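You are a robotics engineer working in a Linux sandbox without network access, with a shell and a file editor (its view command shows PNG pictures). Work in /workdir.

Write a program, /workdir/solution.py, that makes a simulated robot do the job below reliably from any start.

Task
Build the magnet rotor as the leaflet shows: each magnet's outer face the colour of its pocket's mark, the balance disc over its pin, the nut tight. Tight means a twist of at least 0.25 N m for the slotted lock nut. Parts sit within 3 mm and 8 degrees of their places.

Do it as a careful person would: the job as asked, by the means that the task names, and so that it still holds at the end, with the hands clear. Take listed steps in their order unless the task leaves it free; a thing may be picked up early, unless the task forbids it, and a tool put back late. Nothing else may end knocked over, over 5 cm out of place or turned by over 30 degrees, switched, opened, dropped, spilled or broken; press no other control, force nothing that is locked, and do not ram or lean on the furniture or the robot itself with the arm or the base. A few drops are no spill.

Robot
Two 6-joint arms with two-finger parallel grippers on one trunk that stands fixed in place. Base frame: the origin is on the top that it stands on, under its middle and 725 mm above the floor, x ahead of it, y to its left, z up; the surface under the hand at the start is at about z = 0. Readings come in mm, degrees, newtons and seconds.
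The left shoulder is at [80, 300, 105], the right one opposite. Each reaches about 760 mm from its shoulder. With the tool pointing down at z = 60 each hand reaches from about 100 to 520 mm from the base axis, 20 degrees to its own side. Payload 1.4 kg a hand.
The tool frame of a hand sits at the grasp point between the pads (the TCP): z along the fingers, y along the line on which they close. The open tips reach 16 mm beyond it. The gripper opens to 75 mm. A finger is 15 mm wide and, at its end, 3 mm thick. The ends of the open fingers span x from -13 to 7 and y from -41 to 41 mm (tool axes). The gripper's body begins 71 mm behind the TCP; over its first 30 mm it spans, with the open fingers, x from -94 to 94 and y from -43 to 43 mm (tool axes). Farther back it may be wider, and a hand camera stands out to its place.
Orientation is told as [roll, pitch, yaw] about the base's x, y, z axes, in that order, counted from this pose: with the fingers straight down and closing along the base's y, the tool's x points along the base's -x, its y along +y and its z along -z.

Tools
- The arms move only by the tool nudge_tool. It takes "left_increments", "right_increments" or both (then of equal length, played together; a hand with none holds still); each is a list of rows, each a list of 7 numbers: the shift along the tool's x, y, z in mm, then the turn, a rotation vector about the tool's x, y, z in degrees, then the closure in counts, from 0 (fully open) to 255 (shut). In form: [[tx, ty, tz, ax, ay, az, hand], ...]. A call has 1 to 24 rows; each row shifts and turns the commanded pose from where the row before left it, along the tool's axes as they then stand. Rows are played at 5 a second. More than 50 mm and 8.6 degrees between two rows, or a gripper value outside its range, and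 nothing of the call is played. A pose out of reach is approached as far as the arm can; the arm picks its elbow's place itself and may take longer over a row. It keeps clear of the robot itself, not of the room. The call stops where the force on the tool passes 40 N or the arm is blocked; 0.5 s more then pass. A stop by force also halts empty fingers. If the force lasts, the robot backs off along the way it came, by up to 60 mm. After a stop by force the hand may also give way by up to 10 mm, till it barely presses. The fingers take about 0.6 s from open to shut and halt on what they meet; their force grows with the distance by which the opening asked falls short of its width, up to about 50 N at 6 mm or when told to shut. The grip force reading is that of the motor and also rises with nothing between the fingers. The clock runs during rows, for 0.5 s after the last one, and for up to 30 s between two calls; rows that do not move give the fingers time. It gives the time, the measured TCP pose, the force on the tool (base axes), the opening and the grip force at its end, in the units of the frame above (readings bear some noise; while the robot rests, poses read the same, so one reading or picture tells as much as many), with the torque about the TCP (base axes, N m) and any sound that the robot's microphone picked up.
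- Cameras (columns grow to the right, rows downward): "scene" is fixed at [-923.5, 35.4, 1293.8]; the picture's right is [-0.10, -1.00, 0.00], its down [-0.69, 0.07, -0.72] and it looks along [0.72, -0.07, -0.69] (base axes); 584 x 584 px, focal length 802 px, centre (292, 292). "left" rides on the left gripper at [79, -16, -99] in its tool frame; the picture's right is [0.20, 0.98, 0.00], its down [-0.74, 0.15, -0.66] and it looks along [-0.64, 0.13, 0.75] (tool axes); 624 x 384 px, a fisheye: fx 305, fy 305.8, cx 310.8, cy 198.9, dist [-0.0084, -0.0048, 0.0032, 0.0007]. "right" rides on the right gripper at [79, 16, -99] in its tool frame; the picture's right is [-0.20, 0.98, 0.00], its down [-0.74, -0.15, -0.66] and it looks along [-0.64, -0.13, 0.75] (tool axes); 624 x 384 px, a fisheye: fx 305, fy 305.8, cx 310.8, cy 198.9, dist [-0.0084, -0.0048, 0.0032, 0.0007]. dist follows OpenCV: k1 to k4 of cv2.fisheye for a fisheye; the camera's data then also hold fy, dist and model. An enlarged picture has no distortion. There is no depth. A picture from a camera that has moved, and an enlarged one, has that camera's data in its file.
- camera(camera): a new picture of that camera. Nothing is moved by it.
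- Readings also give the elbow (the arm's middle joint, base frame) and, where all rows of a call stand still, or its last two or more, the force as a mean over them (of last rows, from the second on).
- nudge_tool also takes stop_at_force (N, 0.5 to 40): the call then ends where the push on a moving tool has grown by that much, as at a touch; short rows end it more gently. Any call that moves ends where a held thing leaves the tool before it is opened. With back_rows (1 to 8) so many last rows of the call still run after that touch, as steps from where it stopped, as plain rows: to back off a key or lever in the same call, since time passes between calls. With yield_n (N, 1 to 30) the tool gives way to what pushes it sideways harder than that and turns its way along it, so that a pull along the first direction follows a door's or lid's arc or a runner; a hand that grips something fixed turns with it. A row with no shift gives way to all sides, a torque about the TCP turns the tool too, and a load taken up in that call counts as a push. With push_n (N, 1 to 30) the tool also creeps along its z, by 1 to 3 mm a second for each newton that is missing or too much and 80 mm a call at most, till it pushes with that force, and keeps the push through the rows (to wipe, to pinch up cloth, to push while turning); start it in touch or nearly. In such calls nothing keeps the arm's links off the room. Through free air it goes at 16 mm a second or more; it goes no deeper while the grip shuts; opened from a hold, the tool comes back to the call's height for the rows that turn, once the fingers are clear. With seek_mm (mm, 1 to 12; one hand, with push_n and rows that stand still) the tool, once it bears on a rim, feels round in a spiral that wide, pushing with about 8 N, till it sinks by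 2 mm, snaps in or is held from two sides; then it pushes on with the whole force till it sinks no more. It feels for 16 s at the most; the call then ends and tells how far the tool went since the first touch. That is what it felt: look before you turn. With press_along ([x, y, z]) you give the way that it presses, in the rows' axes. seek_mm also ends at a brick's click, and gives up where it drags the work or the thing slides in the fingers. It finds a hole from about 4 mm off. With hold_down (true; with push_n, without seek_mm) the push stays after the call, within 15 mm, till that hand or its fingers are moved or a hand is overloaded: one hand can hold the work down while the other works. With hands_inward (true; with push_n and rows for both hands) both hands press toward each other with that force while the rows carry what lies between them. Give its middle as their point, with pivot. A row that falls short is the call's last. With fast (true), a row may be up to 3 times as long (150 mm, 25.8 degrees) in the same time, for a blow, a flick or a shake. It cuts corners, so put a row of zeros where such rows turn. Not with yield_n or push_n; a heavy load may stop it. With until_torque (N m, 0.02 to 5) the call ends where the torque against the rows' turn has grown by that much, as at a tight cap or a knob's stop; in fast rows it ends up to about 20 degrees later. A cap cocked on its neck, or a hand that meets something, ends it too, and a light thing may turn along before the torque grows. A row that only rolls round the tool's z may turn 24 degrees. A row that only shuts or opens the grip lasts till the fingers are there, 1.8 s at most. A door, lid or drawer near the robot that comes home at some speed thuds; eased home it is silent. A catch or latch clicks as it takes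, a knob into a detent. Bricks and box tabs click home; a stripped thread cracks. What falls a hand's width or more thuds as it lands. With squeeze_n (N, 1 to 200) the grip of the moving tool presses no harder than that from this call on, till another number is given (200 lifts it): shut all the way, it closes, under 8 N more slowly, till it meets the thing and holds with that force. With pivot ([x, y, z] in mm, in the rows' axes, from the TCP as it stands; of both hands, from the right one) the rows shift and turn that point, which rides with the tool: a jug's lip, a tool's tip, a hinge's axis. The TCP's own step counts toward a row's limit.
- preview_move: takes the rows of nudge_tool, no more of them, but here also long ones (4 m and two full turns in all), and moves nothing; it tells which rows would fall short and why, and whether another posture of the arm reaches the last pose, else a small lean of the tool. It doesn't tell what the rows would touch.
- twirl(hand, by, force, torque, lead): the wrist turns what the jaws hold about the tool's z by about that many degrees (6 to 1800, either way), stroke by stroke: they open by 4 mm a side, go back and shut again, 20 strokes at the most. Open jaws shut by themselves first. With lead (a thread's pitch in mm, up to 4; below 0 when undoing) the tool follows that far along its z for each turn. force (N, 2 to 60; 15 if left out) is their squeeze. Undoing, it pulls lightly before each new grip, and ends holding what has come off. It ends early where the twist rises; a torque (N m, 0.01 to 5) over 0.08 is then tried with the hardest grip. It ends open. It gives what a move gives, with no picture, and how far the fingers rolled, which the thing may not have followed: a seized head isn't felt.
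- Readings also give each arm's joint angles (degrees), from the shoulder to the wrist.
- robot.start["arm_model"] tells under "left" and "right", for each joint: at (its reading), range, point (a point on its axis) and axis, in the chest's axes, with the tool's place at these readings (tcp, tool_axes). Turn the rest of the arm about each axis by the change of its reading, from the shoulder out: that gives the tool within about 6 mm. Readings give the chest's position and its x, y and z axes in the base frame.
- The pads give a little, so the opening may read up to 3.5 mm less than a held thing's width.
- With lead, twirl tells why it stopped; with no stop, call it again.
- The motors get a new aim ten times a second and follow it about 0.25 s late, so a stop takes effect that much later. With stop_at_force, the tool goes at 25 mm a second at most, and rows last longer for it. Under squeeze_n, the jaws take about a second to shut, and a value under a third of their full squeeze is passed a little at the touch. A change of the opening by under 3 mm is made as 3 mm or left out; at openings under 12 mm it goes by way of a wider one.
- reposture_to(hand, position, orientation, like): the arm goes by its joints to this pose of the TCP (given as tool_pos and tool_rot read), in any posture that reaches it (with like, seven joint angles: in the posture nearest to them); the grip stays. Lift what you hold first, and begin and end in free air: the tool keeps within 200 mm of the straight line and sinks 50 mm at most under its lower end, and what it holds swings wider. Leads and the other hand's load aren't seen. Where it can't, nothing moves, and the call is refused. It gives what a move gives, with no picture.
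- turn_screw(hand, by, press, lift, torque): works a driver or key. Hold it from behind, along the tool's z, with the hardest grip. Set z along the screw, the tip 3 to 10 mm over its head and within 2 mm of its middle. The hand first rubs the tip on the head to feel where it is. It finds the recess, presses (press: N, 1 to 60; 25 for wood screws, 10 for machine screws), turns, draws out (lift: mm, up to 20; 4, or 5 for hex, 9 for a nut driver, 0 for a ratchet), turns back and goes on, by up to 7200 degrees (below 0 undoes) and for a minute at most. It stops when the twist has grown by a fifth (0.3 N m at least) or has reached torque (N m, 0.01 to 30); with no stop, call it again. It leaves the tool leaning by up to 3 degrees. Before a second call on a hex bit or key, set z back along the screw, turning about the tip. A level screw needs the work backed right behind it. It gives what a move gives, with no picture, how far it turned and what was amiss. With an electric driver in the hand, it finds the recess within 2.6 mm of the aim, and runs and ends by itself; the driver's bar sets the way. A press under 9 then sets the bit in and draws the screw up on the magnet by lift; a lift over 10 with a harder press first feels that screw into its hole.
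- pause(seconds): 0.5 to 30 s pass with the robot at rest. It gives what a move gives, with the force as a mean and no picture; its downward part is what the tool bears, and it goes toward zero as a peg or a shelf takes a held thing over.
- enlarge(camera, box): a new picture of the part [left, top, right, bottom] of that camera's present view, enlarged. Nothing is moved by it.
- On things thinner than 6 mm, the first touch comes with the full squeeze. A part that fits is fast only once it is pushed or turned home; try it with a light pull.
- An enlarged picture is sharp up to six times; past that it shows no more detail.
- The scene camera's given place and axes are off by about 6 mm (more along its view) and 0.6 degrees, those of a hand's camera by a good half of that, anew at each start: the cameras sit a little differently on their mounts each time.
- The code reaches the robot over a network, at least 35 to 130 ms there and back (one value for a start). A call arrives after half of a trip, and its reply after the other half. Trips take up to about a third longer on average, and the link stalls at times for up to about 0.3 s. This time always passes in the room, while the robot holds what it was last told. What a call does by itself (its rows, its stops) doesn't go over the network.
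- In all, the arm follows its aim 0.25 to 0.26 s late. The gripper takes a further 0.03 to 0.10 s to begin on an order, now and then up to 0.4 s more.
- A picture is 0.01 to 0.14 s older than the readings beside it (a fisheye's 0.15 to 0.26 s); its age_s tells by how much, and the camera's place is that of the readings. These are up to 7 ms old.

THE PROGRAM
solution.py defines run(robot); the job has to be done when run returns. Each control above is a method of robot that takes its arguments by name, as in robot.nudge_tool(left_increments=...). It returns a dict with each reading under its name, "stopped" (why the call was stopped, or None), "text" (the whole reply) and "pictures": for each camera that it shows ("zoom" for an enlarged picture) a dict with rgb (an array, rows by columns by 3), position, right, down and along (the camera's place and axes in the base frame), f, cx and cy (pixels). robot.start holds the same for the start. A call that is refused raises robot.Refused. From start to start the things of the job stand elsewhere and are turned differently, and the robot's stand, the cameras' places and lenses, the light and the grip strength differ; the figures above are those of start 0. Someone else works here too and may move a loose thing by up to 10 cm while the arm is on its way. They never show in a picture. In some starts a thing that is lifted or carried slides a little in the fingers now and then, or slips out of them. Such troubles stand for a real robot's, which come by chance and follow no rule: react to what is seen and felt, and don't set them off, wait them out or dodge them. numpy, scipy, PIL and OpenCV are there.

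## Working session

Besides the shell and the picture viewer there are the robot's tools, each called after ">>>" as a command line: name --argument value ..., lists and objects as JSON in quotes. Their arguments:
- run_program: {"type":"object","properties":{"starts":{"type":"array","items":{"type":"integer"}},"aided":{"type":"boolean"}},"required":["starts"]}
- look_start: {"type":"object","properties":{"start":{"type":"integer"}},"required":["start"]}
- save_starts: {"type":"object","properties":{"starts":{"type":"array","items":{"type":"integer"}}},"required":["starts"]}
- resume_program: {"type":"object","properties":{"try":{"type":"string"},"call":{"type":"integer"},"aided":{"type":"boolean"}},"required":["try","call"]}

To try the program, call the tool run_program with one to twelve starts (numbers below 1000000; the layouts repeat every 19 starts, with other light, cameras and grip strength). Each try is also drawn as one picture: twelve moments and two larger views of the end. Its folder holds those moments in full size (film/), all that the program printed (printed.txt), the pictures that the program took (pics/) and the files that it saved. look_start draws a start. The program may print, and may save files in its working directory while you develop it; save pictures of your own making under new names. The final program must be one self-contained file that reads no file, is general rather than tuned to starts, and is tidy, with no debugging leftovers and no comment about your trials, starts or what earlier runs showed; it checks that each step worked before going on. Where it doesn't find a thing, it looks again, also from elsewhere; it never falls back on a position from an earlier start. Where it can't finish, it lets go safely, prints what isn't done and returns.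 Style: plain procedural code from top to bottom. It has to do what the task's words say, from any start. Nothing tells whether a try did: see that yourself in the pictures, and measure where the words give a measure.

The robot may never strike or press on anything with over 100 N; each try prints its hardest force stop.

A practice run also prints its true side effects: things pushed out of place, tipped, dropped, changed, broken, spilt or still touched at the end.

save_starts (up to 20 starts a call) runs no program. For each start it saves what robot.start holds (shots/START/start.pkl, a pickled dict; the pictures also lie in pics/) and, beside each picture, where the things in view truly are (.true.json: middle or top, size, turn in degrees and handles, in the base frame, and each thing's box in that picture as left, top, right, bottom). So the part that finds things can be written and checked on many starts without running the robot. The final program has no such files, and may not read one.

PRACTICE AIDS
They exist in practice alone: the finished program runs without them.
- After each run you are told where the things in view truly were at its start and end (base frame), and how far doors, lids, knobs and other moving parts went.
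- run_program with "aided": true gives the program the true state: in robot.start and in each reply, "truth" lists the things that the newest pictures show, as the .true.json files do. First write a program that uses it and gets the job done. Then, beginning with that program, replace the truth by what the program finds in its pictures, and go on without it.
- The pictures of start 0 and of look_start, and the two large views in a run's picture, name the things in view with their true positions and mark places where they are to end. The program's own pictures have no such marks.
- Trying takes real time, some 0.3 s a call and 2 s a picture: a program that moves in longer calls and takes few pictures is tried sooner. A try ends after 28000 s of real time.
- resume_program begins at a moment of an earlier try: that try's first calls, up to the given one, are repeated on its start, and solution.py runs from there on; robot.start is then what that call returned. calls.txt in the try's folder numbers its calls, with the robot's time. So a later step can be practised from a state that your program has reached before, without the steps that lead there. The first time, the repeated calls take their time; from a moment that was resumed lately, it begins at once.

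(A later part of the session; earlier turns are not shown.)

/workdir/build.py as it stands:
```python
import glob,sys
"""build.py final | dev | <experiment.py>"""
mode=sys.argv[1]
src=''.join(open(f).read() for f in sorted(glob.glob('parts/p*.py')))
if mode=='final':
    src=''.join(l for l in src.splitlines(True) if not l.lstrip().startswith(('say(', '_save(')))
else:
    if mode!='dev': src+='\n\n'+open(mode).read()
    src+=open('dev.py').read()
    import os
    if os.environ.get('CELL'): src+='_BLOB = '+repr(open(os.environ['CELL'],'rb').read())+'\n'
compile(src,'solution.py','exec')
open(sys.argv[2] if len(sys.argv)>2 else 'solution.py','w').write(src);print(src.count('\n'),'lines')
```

```bash
cd /workdir; cat parts/p7_job.py; cat dev.py; cat e10.py
```

```text
# ---------------------------------------------------------------- the job

def set_up(robot):
    missing = [new_thing(kind) for kind in (CORE, HOLDER, HOLDER, DISC, NUT)]
    cell = Record(robot=robot, arms=[], things=[], scenery=[], sightings=[], missing=missing, core=missing[0],
                  filled=set(), room=None, pin=None, chance=np.random.default_rng(0), setbacks=0)
    for name, side in (("left", 1), ("right", -1)):
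        cell.arms.append(Record(name=name, foot=np.array([60.0, 300.0 * side, 0.0]), errors=np.zeros(9), warmth=0.0,
                                sag=np.array([0, 0.2, -0.2, 0.05, 0, 0]), lag=np.zeros(6), opening=OPEN, load=None,
                                parked=PARKED, tried=[]))
    listen(cell, robot.start)
    for arm in cell.arms:
        picture = robot.start["pictures"][arm.name]
        left, _, right = np.linalg.svd(np.column_stack([picture[axis] for axis in ("right", "down", "along")]))
        arm.mount = inv(arm.reading) @ frame(picture["position"], left @ right)
        arm.lens = view_of(picture, np.eye(4))
        arm.command = arm.reading
    return cell


def draw_in(cell, arm):
    """From the starting pose first back towards the arm's own foot, then up into the parked pose."""
    T = tool(arm)
    inward = (arm.foot - T[:3, 3]) * [1, 1, 0]
    glide(cell, arm, shifted(T, 80 * inward / norm(inward) + 25 * UP), 25)
    swing(cell, arm, [TUCKED, PARKED], rest=2)


def look_round(cell):
    """Calibrate the cameras, look over the bench, and have each arm park as far outwards as is clear."""
    for arm in cell.arms:
        for q in [PARKED, *lookouts(cell, arm, (10, 40))]:
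            travel(cell, arm, q, OPEN)
            if calibrate_camera(cell, arm):
                break
        else:
            raise Trouble(f"the {arm.name} camera does not make out its fingers")
    survey(cell)
    for arm in cell.arms:
        q = PARKED + np.outer(np.sign(arm.foot[1]) * np.arange(0, 41, 5), np.eye(6)[0])
        arm.parked = q[(clearance(cell, arm, q + arm.errors[:6], OPEN).clip(max=25) + np.arange(len(q)) / 10).argmax()]


def find_pin(cell):
    """Look at the core from several sides for the direction of its pin, which is that of a red pocket."""
    search(cell)
    details = {angle: [] for angle in range(0, 360, 90)}
    for count, (arm, q) in enumerate(stations(cell, cell.core, 115 + 15 * cell.setbacks)):
        travel(cell, arm, q, OPEN)
        core = measure(cell, arm, cell.core, 25)
        for angle in details if core is not None else ():
            detail = pin_detail(cell.core.view, core @ flat((0, 0, 0), angle))
            details[angle] += [] if detail is None else [detail]
        means = {angle: np.mean(values or [0]) for angle, values in details.items()}
        say('pin', {angle: np.round(100 * np.array(values)) for angle, values in details.items()})
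        second, best = sorted(means.values())[2:]
        if count >= 2 and best > max(0.07 / (1 + cell.setbacks), 2 * second):
            cell.pin = max(means, key=means.get)
            return
    raise Trouble("the pin does not show")


def choose_magnet(cell, wanted):
    """Share the magnets out among the empty pockets. Returns the easiest pair with one of the wanted pockets."""
    grasps, magnets, empty = grasps_of(BAR), all_of(cell, BAR), sorted(set(range(8)) - cell.filled)
    take = np.array([ease_of_taking(cell, grasps, magnet) for magnet in magnets])
    give = np.array([ease_of_giving(cell, grasps, magnets[0], pocket(index, -RELEASE_DEPTH)) for index in empty])
    score = np.minimum(take[:, None], give).max((2, 3))
    loose = np.array([magnet.holder is None for magnet in magnets]) & take.any((1, 2))
    urgency = 25 * (score > 0) + 30 / (1 + cell.setbacks) * loose[:, None]
    score += 20 * (score > 7) + urgency * np.isin(empty, wanted)
    score += cell.chance.uniform(0, 3 * cell.setbacks, score.shape)
    pairs = [pair for pair in zip(*linear_sum_assignment(score, maximize=True)) if empty[pair[1]] in wanted]
    say('pairs', [(int(r), empty[c], int(score[r, c])) for r, c in zip(*linear_sum_assignment(score, maximize=True))])
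    row, column = max(pairs, key=lambda pair: score[pair])
    return magnets[row], empty[column]


def inspect_pocket(cell, arm, index):
    """Look whether a pocket is full: from where the arm is, or else from the pocket's own side."""
    core = measure(cell, arm, cell.core)
    if core is not None and read_pockets(cell, core)[index] is not None:
        return
    mouth = cell.core.pose @ pocket(index)
    for q in sorted(viewpoints(cell, arm, cell.core), key=lambda q: apart(true_pose(arm, q) @ arm.mount, mouth)):
        travel(cell, arm, q, OPEN)
        core = measure(cell, arm, cell.core, 25)
        if core is not None and read_pockets(cell, core)[index] is not None:
            return


def fit_magnet(cell, pockets, count):
    """Fill one more of these pockets, unless so many of them are full already."""
    search(cell)
    if len(cell.filled & set(pockets)) >= count:
        return
    magnet, index = choose_magnet(cell, pockets)
    arm, place = fetch(cell, magnet, [pocket(index, -RELEASE_DEPTH)])
    core = enter(cell, arm, pocket(index), 30, 0.7)
    glide(cell, arm, core @ place @ inv(arm.hold), 4, rest=1)
    say('deep', index, load_offset(arm, core @ place))
    if load_offset(arm, core @ place)[2] > 7:
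        raise Trouble("the magnet sticks in its pocket")
    let_go(cell, arm, 30)
    mislay(cell, magnet, magnet.pose)
    inspect_pocket(cell, arm, index)
    say('released', _true('magnet', magnet.pose[:3, 3]))
    search(cell)
    if index not in cell.filled:
        raise Trouble("the magnet is not in its pocket")


def lower_disc(cell, arm, place):
    """Lower the disc along the shaft, let it go, and look how it sits; over the pin, feel round for the hole."""
    disc = arm.load
    if abs(wrap(heading(place[:3, 0]) - cell.pin)) < 1:
        core = line_up(cell, arm, raised(place, PIN_TOP + 4), 1.3)
        for yaw in (0, 3, -3, 6, -6):
            glide(cell, arm, core @ place @ flat(-5 * UP, yaw) @ inv(arm.hold), 3, rest=1)
            say('lower', yaw, load_offset(arm, core @ place), _seen(arm, place))
            if load_offset(arm, core @ place)[2] < 4:
                break
    else:
        glide(cell, arm, cell.core.pose @ raised(place, PIN_TOP - 5) @ inv(arm.hold), 3, rest=1)
    let_go(cell, arm, 35)
    sight_on_shaft(cell, arm, disc)


def find_hole(cell, disc):
    """Look at the disc on the shaft from one side after another until its hole shows."""
    for arm, q in stations(cell, cell.core, 115 + 15 * cell.setbacks):
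        travel(cell, arm, q, OPEN)
        sight_on_shaft(cell, arm, disc)
        if disc.hole_shows:
            return


def turn_disc(cell, disc):
    """Lift the disc off the pin that it rests on, and turn its hole towards the pin."""
    if not disc.hole_shows:
        find_hole(cell, disc)
    stroke = best_stroke(cell, disc, 0, PIN_TOP + 35)
    arm, span = stroke.arm, stroke.high - stroke.low
    amount = np.clip(wrap(cell.pin - heading(disc.slot[:3, 0])), -span, span)
    first = (stroke.low + stroke.high - amount) / 2
    travel(cell, arm, joints_for(arm, stroke_pose(stroke, cell.core.pose, first, PIN_TOP + 35)), stroke.grasp.opening)
    core = sight_on_shaft(cell, arm, disc)
    yaw = heading(disc.slot[:3, 0])
    amount = np.clip(wrap(cell.pin - yaw), stroke.low - first - 5, stroke.high - first + 5)
    say('turn disc', yaw, cell.pin, amount, stroke.low, stroke.high, first)
    if disc.slot[2, 3] < 2.5:
        return
    grip(cell, arm, disc, grasp_of(DISC, first - yaw, stroke.grasp.lean), core @ disc.slot)
    float_to(cell, arm, stroke_pose(stroke, core, first, PIN_TOP + 4), 4)
    sweep(cell, stroke, raised(core, PIN_TOP + 4), first + amount)
    lower_disc(cell, arm, flat((0, 0, 0), yaw + amount))


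def fit_disc(cell):
    search(cell)
    disc = all_of(cell, DISC)[0]
    if disc.holder is None:
        offsets = np.arange(-180, 180, 30)
        places = [flat((0, 0, 0), cell.pin + offset) for offset in offsets]
        arm, place = fetch(cell, disc, places, 9 * (offsets != 0) + abs(offsets) / 30)
        enter(cell, arm, raised(place, SHAFT_TOP), 20, 1.3)
        lower_disc(cell, arm, place)
    for _ in range(5):
        if disc.slot[2, 3] < 2.5:
            return
        turn_disc(cell, disc)
    raise Trouble("the disc does not go over its pin")


def start_nut(cell, nut):
    """Put the nut on the shaft and lower it until the thread takes it."""
    places = [flat(HUB_TOP * UP, yaw) for yaw in range(0, 360, 30)]
    arm, place = fetch(cell, nut, places)
    core = enter(cell, arm, raised(place, SHAFT_TOP - HUB_TOP), 20, 1.3)
    glide(cell, arm, core @ raised(place, NUT_CATCH - HUB_TOP - 3) @ inv(arm.hold), 3, rest=1)
    say('nut down', load_offset(arm, core), _seen(arm, place))
    let_go(cell, arm, 25)


def turn_nut(cell, stroke, nut):
    """Give the nut one stroke, in short pulls once it is nearly down. Tells whether it withstood a firm one."""
    arm, span = stroke.arm, stroke.high - stroke.low
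    axis = raised(sight_on_shaft(cell, arm, nut), nut.slot[2, 3] + 1.5)
    shut_on(cell, arm, stroke_pose(stroke, axis, stroke.high), stroke.grasp, NUT.name)
    down, slack_twist = nut.slot[2, 3] < HUB_TOP + 1.5, arm.moment[2]
    for yaw in np.linspace(stroke.high, stroke.low, 2 + down * int(span / 30))[1:]:
        sweep(cell, stroke, axis, yaw, PITCH + 1, 4.0 if down else 8.0)
        firm = down and arm.moment[2] - slack_twist > FIRM_TWIST
        say('swept', stroke.high - hand_yaw(stroke, axis), slack_twist, arm.moment * 10, _true(NUT.name))
        if firm:
            break
    set_opening(cell, arm, stroke.grasp.opening)
    sweep(cell, stroke, axis, stroke.high)
    return firm


def fit_nut(cell):
    """Run the nut down stroke by stroke until it has withstood a firm pull twice in a row."""
    search(cell)
    nut = all_of(cell, NUT)[0]
    if nut.holder is None:
        start_nut(cell, nut)
    stroke = best_stroke(cell, nut, HUB_TOP, NUT_CATCH + 25)
    say('stroke', stroke.arm.name, stroke.grasp.lean, stroke.low, stroke.high)
    above = stroke_pose(stroke, cell.core.pose, stroke.high, NUT_CATCH + 25)
    travel(cell, stroke.arm, joints_for(stroke.arm, above), stroke.grasp.opening)
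    firm_pulls = 0
    for _ in range(4 + int(2000 / (stroke.high - stroke.low))):
        firm_pulls = firm_pulls + 1 if turn_nut(cell, stroke, nut) else 0
        if firm_pulls == 2:
            return
    raise Trouble("the nut does not come tight")


def persist(cell, step, *details):
    """Carry out a step; after a setback clear the hands and try again. Tells whether it got done."""
    for arm in cell.arms:
        arm.tried = []
    for cell.setbacks in range(10):
        try:
            if cell.setbacks:
                free_hands(cell)
            step(cell, *details)
            _save(cell)
            return True
        except (Trouble, cell.robot.Refused) as trouble:
            print(f"Setback: {trouble}.")
            say('SETBACK', trouble)
    return False


def stand_clear(cell):
    free_hands(cell)
    for arm in cell.arms:
        park(cell, arm)


def run(robot):
    cell = set_up(robot)
    for arm in cell.arms:
        draw_in(cell, arm)
    steps = [("looking over the bench", look_round), ("finding the pin", find_pin)]
    for colour, pockets in (("red", (0, 2, 4, 6)), ("blue", (1, 3, 5, 7))):
        steps += [(f"{colour}-out magnet {count}", fit_magnet, pockets, count) for count in (1, 2, 3, 4)]
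    steps += [("the balance disc", fit_disc), ("the lock nut", fit_nut)]
    while steps and persist(cell, *steps[0][1:]):
        steps.pop(0)
    undone = [step[0] for step in steps] + ["drawing the hands back"] * (not persist(cell, stand_clear))
    print("Not done: " + ", ".join(undone) + "." if undone else "The rotor is built.")


# ================================================================ DEV
import pickle as _pk, time as _time
np.set_printoptions(precision=1, suppress=True, linewidth=200)
_D = Record(n=0, log=[], t=0, truth={}, lines=[], calls=0, fits=[], moves=[])
def say(*a):
    _D.lines.append(f'[{_D.calls} {_D.t:.0f}] ' + ' '.join(f'{x:.2f}' if isinstance(x, (float, np.floating)) else str(x) for x in a))
class _Robot:
    def __init__(s, r): s.r = r; s.start = r.start; s.Refused = r.Refused; s._t(r.start)
    def _t(s, rep):
        if 'truth' in rep: _D.truth = rep['truth']
    def __getattr__(s, name):
        def call(**kw):
            rep = getattr(s.r, name)(**kw); _D.calls += 1; s._t(rep)
            _D.t = rep.get('time', _D.t)
            _D.log.append((_D.calls, name, kw, {k: v for k, v in rep.items() if k not in ('pictures', 'truth')}))
            known = ('time', 'left_', 'right_', 'chest', 'left joints', 'right joints')
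            odd = [l for l in rep['text'].split('\n') if not l.startswith(known)]
            if name not in ('enlarge', 'camera') and (odd or rep['stopped']): say('!!', name, rep['stopped'], odd)
            return rep
        return call
_NAMES = {'lock nut': 'slotted lock nut', 'magnet': 'rotor magnet'}
def _true(name, near=None):
    T = [t for t in _D.truth if t['name'] == _NAMES.get(name, name)]
    if near is not None: T = sorted(T, key=lambda t: norm(np.array(t['centre']) - near))[:1]
    return [(t['centre'], t['yaw'], t['tilt'], t.get('foot_top_z')) for t in T]
def _seen(arm, place): return _true(arm.load.kind.name, (tool(arm) @ arm.hold)[:3, 3])
_fit = fit_edges
def fit_edges(view, model, guess, spread, *a, **k):
    T, q = _fit(view, model, guess, spread, *a, **k)
    im = np.ascontiguousarray(np.uint8(view.rgb[:, :, ::-1].clip(0, 255))); E = placed(visible_edges(view, model, T), T)
    if len(E) > 2:
        sc = scale_at(view, T[:3, 3]); seen, across, found = find_edges(view, E, .8 * sc); uv = project(view, E[:, :3])
        for p, g in zip(uv, found & (norm(seen - uv, axis=1) < max(.5 * sc, 1))):
            cv2.circle(im, (int(round(p[0])), int(round(p[1]))), 1, (0, 255, 0) if g else (255, 0, 255), -1)
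    _D.n += 1
    cv2.putText(im, f'{_D.n} c{_D.calls} q{q:.2f}', (5, 22), 0, .7, (0, 255, 255), 2)
    cv2.imwrite(f'fit{_D.n:03d}.jpg', im)
    say('fit', _D.n, f'q {q:.2f}', 'n', len(E), step_between(guess, T))
    _D.fits.append(dict(n=_D.n, call=_D.calls, pose=view.pose, f=view.f, centre=view.centre, bodies=view.bodies, warmth=getattr(view, 'warmth', 0), guess=guess, T=T, q=q))
    return T, q
_play = play
def play(cell, arm, path, rest=0, **o):
    q0, r0 = joints(arm, arm.command), joints(arm, arm.reading)
    ok = _play(cell, arm, path, rest, **o)
    _D.moves.append((_D.calls, arm.name, q0, r0, np.reshape(path, (-1, 6)), joints(arm, arm.command), joints(arm, arm.reading), rest, arm.load and arm.load.kind.name))
    return ok
_KINDS = dict(CORE=CORE, HOLDER=HOLDER, BAR=BAR, DISC=DISC, NUT=NUT, LEAFLET=LEAFLET, WALL=WALL)
def _save(cell):
    def pack(o, memo):
        if isinstance(o, _Robot): return ('@', 'robot')
        if isinstance(o, Record):
            for k, v in _KINDS.items():
                if o is v: return ('@', k)
            if hasattr(o, 'features'): return None
            if id(o) not in memo:
                memo[id(o)] = d = {'@': 1}; d.update({k: pack(v, memo) for k, v in vars(o).items()})
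            return memo[id(o)]
        if isinstance(o, list): return [pack(v, memo) for v in o]
        return o
    _pk.dump(pack(cell, {}), open(f'cell{_D.calls}.pkl', 'wb'))
def _load(blob, robot):
    def un(o, memo):
        if isinstance(o, tuple) and len(o) == 2 and isinstance(o[0], str) and o[0] == '@': return robot if o[1] == 'robot' else _KINDS[o[1]]
        if isinstance(o, dict) and '@' in o:
            if id(o) not in memo:
                memo[id(o)] = r = Record(); vars(r).update({k: un(v, memo) for k, v in o.items() if k != '@'})
            return memo[id(o)]
        if isinstance(o, list): return [un(v, memo) for v in o]
        return o
    d = _pk.loads(blob); cell = un(d, {})
    for arm in cell.arms: vars(arm).setdefault('tried', []); vars(arm).setdefault('parked', PARKED + [40 * np.sign(arm.foot[1]), 0, 0, 0, 0, 0])
    for arm in cell.arms: arm.lens = view_of(robot.r.camera(camera=arm.name)['pictures'][arm.name], np.eye(4))
    return cell
_run = run
_Robot.Refused = None
def run(robot):
    try: _run(_Robot(robot))
    finally:
        open('dev.txt', 'w').write('\n'.join(_D.lines) + '\n'); _pk.dump((_D.log, _D.fits, _D.moves), open('dev.pkl', 'wb'))
# dev only: let go of each part once on purpose, to practise the recovery
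_X = Record(armed=False, calls=None, rng=None)
_persist0, _grip0, _play0 = persist, grip, play
def persist(cell, step, *details):
    _X.armed = True
    return _persist0(cell, step, *details)
def grip(cell, arm, thing, grasp, T):
    on = thing.holder is cell.core
    _grip0(cell, arm, thing, grasp, T)
    if _X.rng is None: _X.rng = np.random.default_rng(int(abs(T[:3, 3]).sum() * 1000))
    _X.calls = None
    if _X.armed and not on:
        _X.armed = False
        _X.calls = 'lift' if _X.rng.random() < .7 else 'carry'
        _X.first = True
def play(cell, arm, path, rest=0, **o):
    path = np.reshape(path, (-1, 6))
    if arm.load is not None and _X.calls and (_X.calls == 'lift' or not _X.first and len(path) >= 7):
        n = int(_X.rng.integers(min(3, len(path) - 1), len(path) + 1)) if _X.calls == 'lift' else int(_X.rng.integers(1, len(path)))
        say('DROP', _X.calls, n, len(path)); _X.calls = None
        _play0(cell, arm, path[:n], 0)
        arm.opening = arm.grasp.width + 3
        _play0(cell, arm, path[n:n + 1], 2)
        arm.opening = 0
        _play0(cell, arm, [], 3)
        return _play0(cell, arm, path[n + 1:], rest, **o)
    _X.first = False
    return _play0(cell, arm, path, rest, **o)
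```

```bash
cd /workdir; python build.py dev
```

```text
2196 lines
```

>>> run_program --starts '[150,151,152,153,154,155,156,157,158,159,160,161]'

```text
start 150: the program ran to its end; ended at 889 s after 551 calls; force stops 0; side effects: none; picture: runs/035_start150/film.png
truly, at the start (base frame, mm): rotor magnet middle [472.0, 304.0, 27.0], turned -108.0 degrees; rotor magnet middle [533.0, 284.0, 27.0], turned 72.0 degrees; rotor magnet middle [457.0, 258.0, 27.0], turned -108.0 degrees; rotor magnet middle [518.0, 238.0, 27.0], turned -108.0 degrees; rotor magnet middle [250.0, 42.0, 27.0], turned 36.0 degrees; rotor magnet middle [288.0, -10.0, 27.0], turned -144.0 degrees; rotor magnet middle [212.0, 13.0, 27.0], turned -144.0 degrees; rotor magnet middle [250.0, -38.0, 27.0], turned 36.0 degrees; balance disc middle [578.0, 456.0, 9.0], turned 79.0 degrees; slotted lock nut middle [103.0, -1.0, 7.0], turned -164.0 degrees; rotor core middle [332.0, 163.0, 84.0], turned -135.0 degrees; magnet holder middle [495.0, 271.0, 10.0], turned -108.0 degrees; oil seal middle [224.0, -371.0, 8.0], turned -21.0 degrees; oil seal middle [280.0, -427.0, 8.0], turned 62.0 degrees; oil seal middle [170.0, -425.0, 8.0], turned 145.0 degrees; rotor bench stock tray middle [198.0, -453.0, 23.0], turned -135.0 degrees
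truly, at the end (base frame, mm): rotor magnet middle [330.0, 119.0, 76.0], turned 87.0 degrees; rotor magnet middle [335.0, 207.0, 76.0], turned -94.0 degrees; rotor magnet middle [303.0, 195.0, 76.0], turned 132.0 degrees; rotor magnet middle [376.0, 160.0, 76.0], turned 178.0 degrees; rotor magnet middle [365.0, 192.0, 76.0], turned 41.0 degrees; rotor magnet middle [300.0, 133.0, 76.0], turned -138.0 degrees; rotor magnet middle [289.0, 165.0, 76.0], turned -4.0 degrees; rotor magnet middle [362.0, 130.0, 76.0], turned -48.0 degrees; balance disc middle [332.0, 163.0, 108.0], turned -138.0 degrees; slotted lock nut middle [332.0, 163.0, 124.0], turned -109.0 degrees; rotor bench stock tray middle [198.0, -453.0, 23.0], turned -135.0 degrees; oil seal middle [170.0, -425.0, 8.0], turned 145.0 degrees; oil seal middle [224.0, -371.0, 8.0], turned -21.0 degrees; oil seal middle [226.0, -480.0, 8.0], turned -132.0 degrees; oil seal middle [280.0, -427.0, 8.0], turned 62.0 degrees; oil seal middle [116.0, -478.0, 8.0], turned -49.0 degrees
The rotor is built.

start 151: the program ran to its end; ended at 1062 s after 646 calls; force stops 0; side effects: none; picture: runs/035_start151/film.png
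truly, at the start (base frame, mm): rotor magnet middle [514.0, 123.0, 27.0], turned -156.0 degrees; rotor magnet middle [539.0, 65.0, 27.0], turned 24.0 degrees; rotor magnet middle [470.0, 104.0, 27.0], turned -156.0 degrees; rotor magnet middle [495.0, 46.0, 27.0], turned -156.0 degrees; rotor magnet middle [203.0, 81.0, 27.0], turned 9.0 degrees; rotor magnet middle [213.0, 18.0, 27.0], turned -171.0 degrees; rotor magnet middle [156.0, 73.0, 27.0], turned -171.0 degrees; rotor magnet middle [166.0, 10.0, 27.0], turned 9.0 degrees; balance disc middle [677.0, 10.0, 9.0], turned 92.0 degrees; slotted lock nut middle [84.0, -81.0, 7.0], turned -85.0 degrees; leaflet middle [470.0, -320.0, 133.0], turned -161.0 degrees; rotor core middle [350.0, -20.0, 84.0], turned 180.0 degrees; magnet holder middle [504.0, 84.0, 10.0], turned -156.0 degrees; magnet holder middle [184.0, 45.0, 10.0], turned -171.0 degrees
truly, at the end (base frame, mm): rotor magnet middle [352.0, 25.0, 76.0], turned 87.0 degrees; rotor magnet middle [394.0, -21.0, 76.0], turned -4.0 degrees; rotor magnet middle [382.0, 10.0, 76.0], turned -138.0 degrees; rotor magnet middle [348.0, -64.0, 76.0], turned -94.0 degrees; rotor magnet middle [317.0, -49.0, 76.0], turned 42.0 degrees; rotor magnet middle [306.0, -17.0, 76.0], turned 177.0 degrees; rotor magnet middle [380.0, -52.0, 76.0], turned 132.0 degrees; rotor magnet middle [320.0, 13.0, 76.0], turned -47.0 degrees; balance disc middle [350.0, -20.0, 108.0], turned 179.0 degrees; slotted lock nut middle [350.0, -20.0, 124.0], turned -103.0 degrees; leaflet middle [470.0, -320.0, 133.0], turned -161.0 degrees
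Setback: the magnet sticks in its pocket.
Setback: the balance disc is not where it was.
The rotor is built.

start 152: the program ran to its end; ended at 865 s after 527 calls; force stops 0; side effects: none; picture: runs/035_start152/film.png
truly, at the start (base frame, mm): rotor magnet middle [278.0, 57.0, 27.0], turned 117.0 degrees; rotor magnet middle [242.0, -14.0, 27.0], turned -63.0 degrees; rotor magnet middle [299.0, 14.0, 27.0], turned -63.0 degrees; rotor magnet middle [455.0, -235.0, 27.0], turned 128.0 degrees; rotor magnet middle [506.0, -196.0, 27.0], turned -52.0 degrees; rotor magnet middle [485.0, -273.0, 27.0], turned -52.0 degrees; rotor magnet middle [535.0, -234.0, 27.0], turned 128.0 degrees; balance disc middle [108.0, 112.0, 9.0], turned -24.0 degrees; slotted lock nut middle [534.0, -491.0, 7.0], turned 102.0 degrees; rotor core middle [332.0, -163.0, 84.0], turned -45.0 degrees; magnet holder middle [495.0, -234.0, 10.0], turned -52.0 degrees; leaflet middle [507.0, 100.0, 133.0], turned -37.0 degrees; magnet holder middle [260.0, 22.0, 10.0], turned -63.0 degrees
truly, at the end (base frame, mm): rotor magnet middle [334.0, -119.0, 76.0], turned -92.0 degrees; rotor magnet middle [365.0, -134.0, 76.0], turned 42.0 degrees; rotor magnet middle [299.0, -192.0, 76.0], turned -137.0 degrees; rotor magnet middle [362.0, -195.0, 76.0], turned -48.0 degrees; rotor magnet middle [376.0, -165.0, 76.0], turned 178.0 degrees; rotor magnet middle [330.0, -207.0, 76.0], turned 86.0 degrees; rotor magnet middle [288.0, -161.0, 76.0], turned -2.0 degrees; rotor magnet middle [302.0, -130.0, 76.0], turned 132.0 degrees; balance disc middle [332.0, -163.0, 108.0], turned -48.0 degrees; slotted lock nut middle [332.0, -163.0, 124.0], turned 149.0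 degrees; rotor core middle [332.0, -163.0, 84.0], turned -48.0 degrees
Setback: the magnet slipped out of the fingers.
Setback: the fingers did not close on the lock nut.
Setback: the lock nut is not where it was.
The rotor is built.

start 153: the program ran to its end; ended at 841 s after 511 calls; force stops 0; side effects: none; picture: runs/035_start153/film.png
truly, at the start (base frame, mm): rotor magnet middle [156.0, -82.0, 27.0], turned -56.0 degrees; rotor magnet middle [183.0, -122.0, 27.0], turned -56.0 degrees; rotor magnet middle [236.0, -86.0, 27.0], turned -56.0 degrees; rotor magnet middle [456.0, -286.0, 27.0], turned 140.0 degrees; rotor magnet middle [497.0, -236.0, 27.0], turned -40.0 degrees; rotor magnet middle [493.0, -316.0, 27.0], turned -40.0 degrees; rotor magnet middle [534.0, -267.0, 27.0], turned 140.0 degrees; balance disc middle [171.0, 77.0, 9.0], turned 135.0 degrees; magnet holder middle [495.0, -276.0, 10.0], turned -40.0 degrees; rotor core middle [332.0, -163.0, 84.0], turned -45.0 degrees; magnet holder middle [196.0, -84.0, 10.0], turned -56.0 degrees; leaflet middle [517.0, 0.0, 133.0], turned -51.0 degrees
truly, at the end (base frame, mm): rotor magnet middle [376.0, -165.0, 76.0], turned 177.0 degrees; rotor magnet middle [334.0, -119.0, 76.0], turned -93.0 degrees; rotor magnet middle [362.0, -195.0, 76.0], turned -48.0 degrees; rotor magnet middle [364.0, -134.0, 76.0], turned 42.0 degrees; rotor magnet middle [299.0, -193.0, 76.0], turned -139.0 degrees; rotor magnet middle [330.0, -207.0, 76.0], turned 86.0 degrees; rotor magnet middle [288.0, -161.0, 76.0], turned -3.0 degrees; rotor magnet middle [303.0, -130.0, 76.0], turned 132.0 degrees; balance disc middle [332.0, -163.0, 108.0], turned -49.0 degrees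; slotted lock nut middle [332.0, -163.0, 124.0], turned 31.0 degrees; rotor core middle [332.0, -163.0, 84.0], turned -48.0 degrees
The rotor is built.

start 154: the program ran to its end; ended at 769 s after 462 calls; force stops 0; side effects: none; picture: runs/035_start154/film.png
truly, at the start (base frame, mm): rotor magnet middle [218.0, -5.0, 27.0], turned -36.0 degrees; rotor magnet middle [256.0, 47.0, 27.0], turned 144.0 degrees; rotor magnet middle [257.0, -33.0, 27.0], turned -36.0 degrees; rotor magnet middle [295.0, 19.0, 27.0], turned -36.0 degrees; rotor magnet middle [413.0, -253.0, 27.0], turned 122.0 degrees; rotor magnet middle [467.0, -218.0, 27.0], turned -58.0 degrees; rotor magnet middle [439.0, -293.0, 27.0], turned -58.0 degrees; rotor magnet middle [493.0, -259.0, 27.0], turned 122.0 degrees; balance disc middle [106.0, 86.0, 9.0], turned -40.0 degrees; slotted lock nut middle [648.0, -248.0, 7.0], turned 61.0 degrees; magnet holder middle [453.0, -256.0, 10.0], turned -58.0 degrees; rotor core middle [332.0, -163.0, 84.0], turned -45.0 degrees; leaflet middle [540.0, 114.0, 133.0], turned -51.0 degrees; magnet holder middle [256.0, 7.0, 10.0], turned -36.0 degrees
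truly, at the end (base frame, mm): rotor magnet middle [334.0, -119.0, 76.0], turned -93.0 degrees; rotor magnet middle [302.0, -130.0, 76.0], turned 132.0 degrees; rotor magnet middle [365.0, -134.0, 76.0], turned 42.0 degrees; rotor magnet middle [361.0, -195.0, 76.0], turned -48.0 degrees; rotor magnet middle [330.0, -207.0, 76.0], turned 87.0 degrees; rotor magnet middle [288.0, -161.0, 76.0], turned -3.0 degrees; rotor magnet middle [376.0, -165.0, 76.0], turned 177.0 degrees; rotor magnet middle [300.0, -192.0, 76.0], turned -138.0 degrees; balance disc middle [332.0, -163.0, 108.0], turned -49.0 degrees; slotted lock nut middle [332.0, -163.0, 124.0], turned 91.0 degrees; rotor core middle [332.0, -163.0, 84.0], turned -48.0 degrees; magnet holder middle [453.0, -256.0, 10.0], turned -58.0 degrees
The rotor is built.

start 155: the program ran to its end; ended at 950 s after 608 calls; force stops 0; side effects: none; picture: runs/035_start155/film.png
truly, at the start (base frame, mm): rotor magnet middle [524.0, 146.0, 27.0], turned -158.0 degrees; rotor magnet middle [548.0, 87.0, 27.0], turned 22.0 degrees; rotor magnet middle [479.0, 129.0, 27.0], turned -158.0 degrees; rotor magnet middle [503.0, 69.0, 27.0], turned -158.0 degrees; rotor magnet middle [174.0, 30.0, 27.0], turned -4.0 degrees; rotor magnet middle [169.0, -34.0, 27.0], turned 176.0 degrees; rotor magnet middle [126.0, 33.0, 27.0], turned 176.0 degrees; rotor magnet middle [122.0, -31.0, 27.0], turned -4.0 degrees; balance disc middle [694.0, -142.0, 9.0], turned 165.0 degrees; slotted lock nut middle [155.0, -166.0, 7.0], turned -18.0 degrees; leaflet middle [436.0, -365.0, 133.0], turned -174.0 degrees; rotor core middle [350.0, -20.0, 84.0], turned 180.0 degrees; magnet holder middle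 [513.0, 108.0, 10.0], turned -158.0 degrees; magnet holder middle [148.0, -1.0, 10.0], turned 176.0 degrees
truly, at the end (base frame, mm): rotor magnet middle [306.0, -18.0, 76.0], turned 177.0 degrees; rotor magnet middle [321.0, 13.0, 76.0], turned -48.0 degrees; rotor magnet middle [352.0, 24.0, 76.0], turned 87.0 degrees; rotor magnet middle [383.0, 10.0, 76.0], turned -137.0 degrees; rotor magnet middle [348.0, -64.0, 76.0], turned -93.0 degrees; rotor magnet middle [317.0, -49.0, 76.0], turned 42.0 degrees; rotor magnet middle [380.0, -53.0, 76.0], turned 132.0 degrees; rotor magnet middle [394.0, -22.0, 76.0], turned -3.0 degrees; balance disc middle [350.0, -20.0, 108.0], turned 178.0 degrees; slotted lock nut middle [350.0, -20.0, 124.0], turned -9.0 degrees; leaflet middle [436.0, -365.0, 133.0], turned -174.0 degrees
Setback: the balance disc lies otherwise than thought.
The rotor is built.

start 156: the program ran to its end; ended at 805 s after 511 calls; force stops 0; side effects: none; picture: runs/035_start156/film.png
truly, at the start (base frame, mm): rotor magnet middle [216.0, -32.0, 27.0], turned -49.0 degrees; rotor magnet middle [264.0, 9.0, 27.0], turned 131.0 degrees; rotor magnet middle [247.0, -69.0, 27.0], turned -49.0 degrees; rotor magnet middle [296.0, -27.0, 27.0], turned -49.0 degrees; rotor magnet middle [513.0, -283.0, 27.0], turned 171.0 degrees; rotor magnet middle [522.0, -220.0, 27.0], turned -9.0 degrees; rotor magnet middle [560.0, -290.0, 27.0], turned -9.0 degrees; rotor magnet middle [570.0, -227.0, 27.0], turned 171.0 degrees; balance disc middle [131.0, 135.0, 9.0], turned -23.0 degrees; slotted lock nut middle [471.0, -457.0, 7.0], turned -1.0 degrees; rotor core middle [368.0, -198.0, 84.0], turned -45.0 degrees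; magnet holder middle [541.0, -255.0, 10.0], turned -9.0 degrees; leaflet middle [531.0, 83.0, 133.0], turned -56.0 degrees; magnet holder middle [256.0, -30.0, 10.0], turned -49.0 degrees
truly, at the end (base frame, mm): rotor magnet middle [338.0, -165.0, 76.0], turned 132.0 degrees; rotor magnet middle [366.0, -242.0, 76.0], turned 87.0 degrees; rotor magnet middle [397.0, -231.0, 76.0], turned -47.0 degrees; rotor magnet middle [335.0, -228.0, 76.0], turned -138.0 degrees; rotor magnet middle [400.0, -168.0, 76.0], turned 42.0 degrees; rotor magnet middle [370.0, -154.0, 76.0], turned -93.0 degrees; rotor magnet middle [324.0, -196.0, 76.0], turned -3.0 degrees; rotor magnet middle [411.0, -200.0, 76.0], turned 178.0 degrees; balance disc middle [368.0, -198.0, 108.0], turned -49.0 degrees; slotted lock nut middle [368.0, -198.0, 124.0], turned 28.0 degrees; rotor core middle [368.0, -198.0, 84.0], turned -48.0 degrees
The rotor is built.

start 157: the program ran to its end; ended at 744 s after 452 calls; force stops 0; side effects: none; picture: runs/035_start157/film.png
truly, at the start (base frame, mm): rotor magnet middle [203.0, -150.0, 27.0], turned -12.0 degrees; rotor magnet middle [216.0, -87.0, 27.0], turned 168.0 degrees; rotor magnet middle [250.0, -159.0, 27.0], turned -12.0 degrees; rotor magnet middle [263.0, -97.0, 27.0], turned -12.0 degrees; rotor magnet middle [534.0, -299.0, 27.0], turned 115.0 degrees; rotor magnet middle [592.0, -272.0, 27.0], turned -65.0 degrees; rotor magnet middle [554.0, -342.0, 27.0], turned -65.0 degrees; rotor magnet middle [612.0, -315.0, 27.0], turned 115.0 degrees; balance disc middle [148.0, 63.0, 9.0], turned 82.0 degrees; slotted lock nut middle [504.0, -403.0, 7.0], turned 71.0 degrees; leaflet middle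 [539.0, 49.0, 133.0], turned -44.0 degrees; rotor core middle [403.0, -233.0, 84.0], turned -45.0 degrees; magnet holder middle [233.0, -123.0, 10.0], turned -12.0 degrees
truly, at the end (base frame, mm): rotor magnet middle [436.0, -204.0, 76.0], turned 42.0 degrees; rotor magnet middle [370.0, -263.0, 76.0], turned -138.0 degrees; rotor magnet middle [359.0, -231.0, 76.0], turned -3.0 degrees; rotor magnet middle [373.0, -201.0, 76.0], turned 132.0 degrees; rotor magnet middle [447.0, -236.0, 76.0], turned 177.0 degrees; rotor magnet middle [432.0, -266.0, 76.0], turned -48.0 degrees; rotor magnet middle [405.0, -190.0, 76.0], turned -93.0 degrees; rotor magnet middle [400.0, -278.0, 76.0], turned 87.0 degrees; balance disc middle [403.0, -234.0, 108.0], turned -48.0 degrees; slotted lock nut middle [403.0, -233.0, 124.0], turned 98.0 degrees; rotor core middle [403.0, -233.0, 84.0], turned -48.0 degrees
The rotor is built.

start 158: the program ran to its end; ended at 891 s after 546 calls; force stops 0; side effects: none; picture: runs/035_start158/film.png
truly, at the start (base frame, mm): rotor magnet middle [118.0, -29.0, 27.0], turned -74.0 degrees; rotor magnet middle [180.0, -12.0, 27.0], turned 106.0 degrees; rotor magnet middle [131.0, -75.0, 27.0], turned -74.0 degrees; rotor magnet middle [193.0, -58.0, 27.0], turned -74.0 degrees; rotor magnet middle [392.0, -306.0, 27.0], turned 116.0 degrees; rotor magnet middle [449.0, -277.0, 27.0], turned -64.0 degrees; rotor magnet middle [414.0, -349.0, 27.0], turned -64.0 degrees; rotor magnet middle [471.0, -320.0, 27.0], turned 116.0 degrees; balance disc middle [150.0, 173.0, 9.0], turned 43.0 degrees; slotted lock nut middle [490.0, -414.0, 7.0], turned 98.0 degrees; magnet holder middle [431.0, -313.0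, 10.0], turned -64.0 degrees; rotor core middle [297.0, -198.0, 84.0], turned -45.0 degrees; leaflet middle [444.0, -16.0, 133.0], turned -36.0 degrees; magnet holder middle [156.0, -43.0, 10.0], turned -74.0 degrees
truly, at the end (base frame, mm): rotor magnet middle [341.0, -201.0, 76.0], turned 176.0 degrees; rotor magnet middle [267.0, -166.0, 76.0], turned 132.0 degrees; rotor magnet middle [329.0, -169.0, 76.0], turned 42.0 degrees; rotor magnet middle [326.0, -231.0, 76.0], turned -48.0 degrees; rotor magnet middle [264.0, -228.0, 76.0], turned -138.0 degrees; rotor magnet middle [253.0, -196.0, 76.0], turned -2.0 degrees; rotor magnet middle [299.0, -155.0, 76.0], turned -93.0 degrees; rotor magnet middle [295.0, -242.0, 76.0], turned 88.0 degrees; balance disc middle [297.0, -198.0, 108.0], turned -49.0 degrees; slotted lock nut middle [297.0, -198.0, 124.0], turned 124.0 degrees; rotor core middle [297.0, -198.0, 84.0], turned -48.0 degrees; magnet holder middle [431.0, -313.0, 10.0], turned -63.0 degrees
Setback: the magnet lies otherwise than thought.
Setback: the magnet lies otherwise than thought.
Setback: the balance disc lies otherwise than thought.
The rotor is built.

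start 159: the program ran to its end; ended at 793 s after 432 calls; force stops 0; side effects: none; picture: runs/035_start159/film.png
truly, at the start (base frame, mm): rotor magnet middle [244.0, -7.0, 27.0], turned -107.0 degrees; rotor magnet middle [306.0, -26.0, 27.0], turned 73.0 degrees; rotor magnet middle [230.0, -53.0, 27.0], turned -107.0 degrees; rotor magnet middle [292.0, -72.0, 27.0], turned -107.0 degrees; rotor magnet middle [208.0, -327.0, 27.0], turned 76.0 degrees; rotor magnet middle [270.0, -342.0, 27.0], turned -104.0 degrees; rotor magnet middle [197.0, -374.0, 27.0], turned -104.0 degrees; rotor magnet middle [259.0, -389.0, 27.0], turned 76.0 degrees; balance disc middle [258.0, 204.0, 9.0], turned -57.0 degrees; slotted lock nut middle [137.0, -252.0, 7.0], turned 103.0 degrees; rotor core middle [270.0, -200.0, 84.0], turned -90.0 degrees; magnet holder middle [233.0, -358.0, 10.0], turned -104.0 degrees; leaflet middle [547.0, -126.0, 133.0], turned -97.0 degrees; magnet holder middle [268.0, -39.0, 10.0], turned -107.0 degrees; oil seal middle [571.0, -654.0, 8.0], turned 24.0 degrees
truly, at the end (base frame, mm): rotor magnet middle [302.0, -171.0, 76.0], turned -138.0 degrees; rotor magnet middle [237.0, -230.0, 76.0], turned 42.0 degrees; rotor magnet middle [240.0, -167.0, 76.0], turned -48.0 degrees; rotor magnet middle [268.0, -244.0, 76.0], turned -93.0 degrees; rotor magnet middle [314.0, -202.0, 76.0], turned -2.0 degrees; rotor magnet middle [299.0, -233.0, 76.0], turned 133.0 degrees; rotor magnet middle [226.0, -198.0, 76.0], turned 176.0 degrees; rotor magnet middle [272.0, -156.0, 76.0], turned 87.0 degrees; balance disc middle [270.0, -200.0, 108.0], turned -94.0 degrees; slotted lock nut middle [270.0, -200.0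, 124.0], turned -73.0 degrees; magnet holder middle [233.0, -358.0, 10.0], turned -104.0 degrees; rotor core middle [270.0, -200.0, 84.0], turned -93.0 degrees
Setback: the lock nut slipped out of the fingers.
The rotor is built.

start 160: the program ran to its end; ended at 866 s after 551 calls; force stops 0; side effects: none; picture: runs/035_start160/film.png
truly, at the start (base frame, mm): rotor magnet middle [211.0, 19.0, 27.0], turned -49.0 degrees; rotor magnet middle [259.0, 60.0, 27.0], turned 131.0 degrees; rotor magnet middle [242.0, -18.0, 27.0], turned -49.0 degrees; rotor magnet middle [290.0, 24.0, 27.0], turned -49.0 degrees; rotor magnet middle [334.0, -329.0, 27.0], turned 125.0 degrees; rotor magnet middle [387.0, -292.0, 27.0], turned -55.0 degrees; rotor magnet middle [362.0, -368.0, 27.0], turned -55.0 degrees; rotor magnet middle [414.0, -332.0, 27.0], turned 125.0 degrees; balance disc middle [185.0, 200.0, 9.0], turned 144.0 degrees; slotted lock nut middle [588.0, -296.0, 7.0], turned -164.0 degrees; magnet holder middle [374.0, -330.0, 10.0], turned -55.0 degrees; rotor core middle [332.0, -163.0, 84.0], turned -45.0 degrees; leaflet middle [531.0, 121.0, 133.0], turned -41.0 degrees; magnet holder middle [250.0, 21.0, 10.0], turned -49.0 degrees
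truly, at the end (base frame, mm): rotor magnet middle [362.0, -195.0, 76.0], turned -47.0 degrees; rotor magnet middle [303.0, -130.0, 76.0], turned 132.0 degrees; rotor magnet middle [288.0, -161.0, 76.0], turned -3.0 degrees; rotor magnet middle [335.0, -118.0, 76.0], turned -93.0 degrees; rotor magnet middle [330.0, -207.0, 76.0], turned 87.0 degrees; rotor magnet middle [376.0, -165.0, 76.0], turned 177.0 degrees; rotor magnet middle [365.0, -133.0, 76.0], turned 42.0 degrees; rotor magnet middle [300.0, -192.0, 76.0], turned -138.0 degrees; balance disc middle [332.0, -163.0, 108.0], turned -48.0 degrees; slotted lock nut middle [332.0, -163.0, 123.0], turned -139.0 degrees; magnet holder middle [374.0, -330.0, 10.0], turned -55.0 degrees; rotor core middle [332.0, -163.0, 84.0], turned -48.0 degrees
The rotor is built.

start 161: the program ran to its end; ended at 708 s after 432 calls; force stops 0; side effects: none; picture: runs/035_start161/film.png
truly, at the start (base frame, mm): rotor magnet middle [195.0, -69.0, 27.0], turned -39.0 degrees; rotor magnet middle [235.0, -20.0, 27.0], turned 141.0 degrees; rotor magnet middle [232.0, -100.0, 27.0], turned -39.0 degrees; rotor magnet middle [272.0, -50.0, 27.0], turned -39.0 degrees; rotor magnet middle [498.0, -167.0, 27.0], turned 112.0 degrees; rotor magnet middle [557.0, -143.0, 27.0], turned -68.0 degrees; rotor magnet middle [516.0, -212.0, 27.0], turned -68.0 degrees; rotor magnet middle [575.0, -188.0, 27.0], turned 112.0 degrees; balance disc middle [153.0, 69.0, 9.0], turned 61.0 degrees; slotted lock nut middle [519.0, -348.0, 7.0], turned 119.0 degrees; rotor core middle [332.0, -163.0, 84.0], turned -45.0 degrees; magnet holder middle [537.0, -178.0, 10.0], turned -68.0 degrees; magnet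 holder middle [234.0, -60.0, 10.0], turned -39.0 degrees; leaflet middle [607.0, 70.0, 133.0], turned -46.0 degrees
truly, at the end (base frame, mm): rotor magnet middle [365.0, -133.0, 76.0], turned 42.0 degrees; rotor magnet middle [288.0, -161.0, 76.0], turned -3.0 degrees; rotor magnet middle [362.0, -195.0, 76.0], turned -49.0 degrees; rotor magnet middle [300.0, -192.0, 76.0], turned -138.0 degrees; rotor magnet middle [303.0, -130.0, 76.0], turned 131.0 degrees; rotor magnet middle [335.0, -119.0, 76.0], turned -94.0 degrees; rotor magnet middle [330.0, -207.0, 76.0], turned 88.0 degrees; rotor magnet middle [376.0, -165.0, 76.0], turned 178.0 degrees; balance disc middle [332.0, -163.0, 108.0], turned -49.0 degrees; slotted lock nut middle [332.0, -163.0, 124.0], turned 146.0 degrees; rotor core middle [332.0, -163.0, 84.0], turned -48.0 degrees
The rotor is built.
```

```bash
cd /workdir; for s in 151 152 158 159; do echo "== $s"; grep -nE -B7 -A3 "SETBACK" runs/035_start$s/dev.txt | grep -vE " fit [0-9]+ |pockets|float" | cut -c1-170 | head -32; done
```

```text
== 151
308-[309 458] line up [-0.5 -1.2  0.7 -0.3  0.   0.1] [ 0.9 -0.1  0.   0.1 -0.4  0.2] []
309-[316 467] enter 0 [0.1 1.1 0. ] [-0.2 -1.5 -9.1 -0.3  0.2  0. ]
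312-[318 468]   seen [ -0.7  -1.2 -10.1  -0.3   0.2  -0.2] []
313-[319 470] deep 7 [-0.5 -1.3  8.2 -0.8  0.2 -0.1]
314:[319 470] SETBACK the magnet sticks in its pocket
315-[321 476] travel right [ 25.9  14.8 100.1  41.  -13.2 -23. ] [ 0.4  2.2 -0.5  0.1 -1.  -1.9] [-0.2 -4.   3.7 -7.2  1.7  1.1]
--
403-[420 624] hooked [ 1.  -4.9  0.8  1.9  0.1 -0.1] [ 3.8 -1.7  2.9]
404-[422 631] dragged [ 7.7  0.7 -3.5]
409:[426 635] SETBACK the balance disc is not where it was
410-[429 646] travel left [ 40. -25.  75.  84.   0.   0.] [ 1.9 -0.4  1.6  1.  -1.4 -1.1] [ 0.1 -3.5 -0.9  0.5  1.  -2.3]
411-[430 650] travel right [25.5 18.1 77.6 51.6 -3.7 -4.8] [ 3.   1.8  0.7 -1.5 -0.8 -1.3] [-3.  -1.2 -0.2 -0.9  1.7  1.3]
412-[431 650] spot [628. -40.   0.] 0.53
== 152
92-[50 92] travel right [53.8 27.6 75.4 71.5 10.3 58.9] [-0.2  0.7 -0.2 -0.8  0.5  2.3] [ 1.8  0.7 -0.2 -1.1  0.  -3.7]
97-[58 101] grip [-0.5 -0.3 -1.1 -0.1 -0.1  0.2] width 25.10
98-[59 103] !! nudge_tool stopped in row 8 (right hand): the held thing left the tool; the commanded pose is now the measured one ['stopped in row 8 (right hand): the hel
99:[59 103] SETBACK the magnet slipped out of the fingers
100-[62 112] travel right [-40. -25.  75.  84.   0.   0.] [-5.3  0.7  0.4 -0.7  0.4 -0.5] [ 1.8 -4.4  0.9 -1.   0.  -0.4]
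101-[63 116] travel left [-44.7  -4.9  91.8  71.8  -5.6 -11.7] [-4.3  0.4  0.8 -0.7 -0.3  0.8] [ 2.2  2.  -2.   0.5  0.  -1.5]
--
439-[382 577] hole 0.07 0.05 241.00
440-[382 577] fetch 26.65 28.00 25.27
441-[382 577] pick lock nut right [ 532.2 -507.6    0. ] lean -15 width 38.00
442-[384 585] travel right [-13.5  48.2  54.1  71.2 -12.5 109.4] [-1.3 -0.7 -2.4  2.6  0.9  1. ] [-0.  -2.9  1.8 -4.2 -0.3  0.2]
445-[389 591] grip [ 0.3  0.2  1.2 -0.1  0.1  0.1] width 0.00
446:[390 592] SETBACK the fingers did not close on the lock nut
447-[391 595] fetch 26.50 28.00 25.00
448-[391 595] pick lock nut right [ 525.4 -509.3    0. ] lean 20 width 38.00
449-[392 601] travel right [-22.6  48.4  49.3  62.5  -5.1 -21.1] [-1.   1.3  0.7 -1.1  0.3 -1.6] [-0.1 -2.9 -5.5  2.5 -0.3  0.2]
452:[394 601] SETBACK the lock nut is not where it was
453-[396 606] travel right [-24.4  25.4  58.9  71.    3.6   2. ] [-0.8 -1.9  2.5 -1.9  0.7  1.5] [-0.1 -2.9 -5.5  2.5 -0.3 -0.9]
454-[397 606] spot [ 544. -572.    0.] 0.25
== 158
114:[49 96] SETBACK the magnet lies otherwise than thought
115-[50 100] pairs [(0, 4, 75), (1, 0, 70), (2, 1, 48), (3, 7, 44), (4, 2, 69), (5, 6, 73), (6, 3, 49), (7, 5, 44)]
116-[50 100] fetch 31.00 28.00 28.00
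117-[50 100] pick magnet right [180.  -78.3   4.5] lean 10 width 26.00
--
134:[53 106] SETBACK the magnet lies otherwise than thought
135-[54 112] pairs [(0, 6, 77), (1, 7, 46), (2, 2, 68), (3, 0, 63), (4, 5, 45), (5, 1, 45), (6, 3, 50), (7, 4, 77)]
136-[54 112] fetch 31.00 28.00 28.00
137-[54 112] pick magnet right [ 392.1 -312.9    4.5] lean 10 width 26.00
--
382-[335 513] released []
383-[335 513] fetch 29.50 26.50 25.00
384-[335 513] pick balance disc right [137.4 172.5   0. ] lean 10 width 42.00
385-[337 520] travel right [ 77.2  53.   39.3  83.4  -7.6 -69.2] [-2.4 -1.6  3.2 -2.3 -0.4  1.1] [  3.    6.1 -10.2   5.2  -0.4  -1.4]
386-[338 522] travel right [ 77.2  53.   39.3  83.4  -7.6 -69.2] [-2.1 -2.4 -0.7 -0.2  0.7  0.7] [ 0.8  4.8  1.9  0.1 -0.4 -1.4]
388-[339 522] hole 0.21 0.09 133.00
389:[339 522] SETBACK the balance disc lies otherwise than thought
390-[339 522] fetch 29.50 26.50 23.50
391-[339 522] pick balance disc right [134.1 175.5   0. ] lean 25 width 42.00
392-[340 528] travel right [76.1 38.  66.4 57.8 19.7 41.5] [ 0.   1.2 -0.7 -1.6  0.7  1.4] [-0.9 -0.6  1.9  0.1 -0.4 -1.4]
== 159
350-[302 511] fetch 31.00 28.00 28.00
351-[302 511] pick lock nut right [149.9 -27.7   0.9] lean 10 width 38.00
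352-[303 516] travel right [ 71.    4.4 112.3  53.4  -4.9 -40.3] [-0.6 -0.9  1.3 -1.  -0.8 -0.7] [ 1.2 -1.7 -3.4  1.1  0.3 -1.5]
355-[307 520] grip [-0.4 -0.1 -1.6 -0.3 -0.4  0. ] width 36.70
356-[308 524] !! nudge_tool stopped in row 9 (right hand): the held thing left the tool; the commanded pose is now the measured one ['stopped in row 9 (right hand): the h
357:[308 524] SETBACK the lock nut slipped out of the fingers
358-[310 530] travel right [72.5 -4.4 89.6 80.4  3.5  9.2] [ 0.7 -0.6 -0.8  1.1  0.3  1.5] [ 1.2 -1.7 -3.4  1.1  0.3 -1.5]
359-[311 530] spot [148. -20.   0.] 0.50
360-[311 530] spot [332.  -8.   0.] 0.09
```

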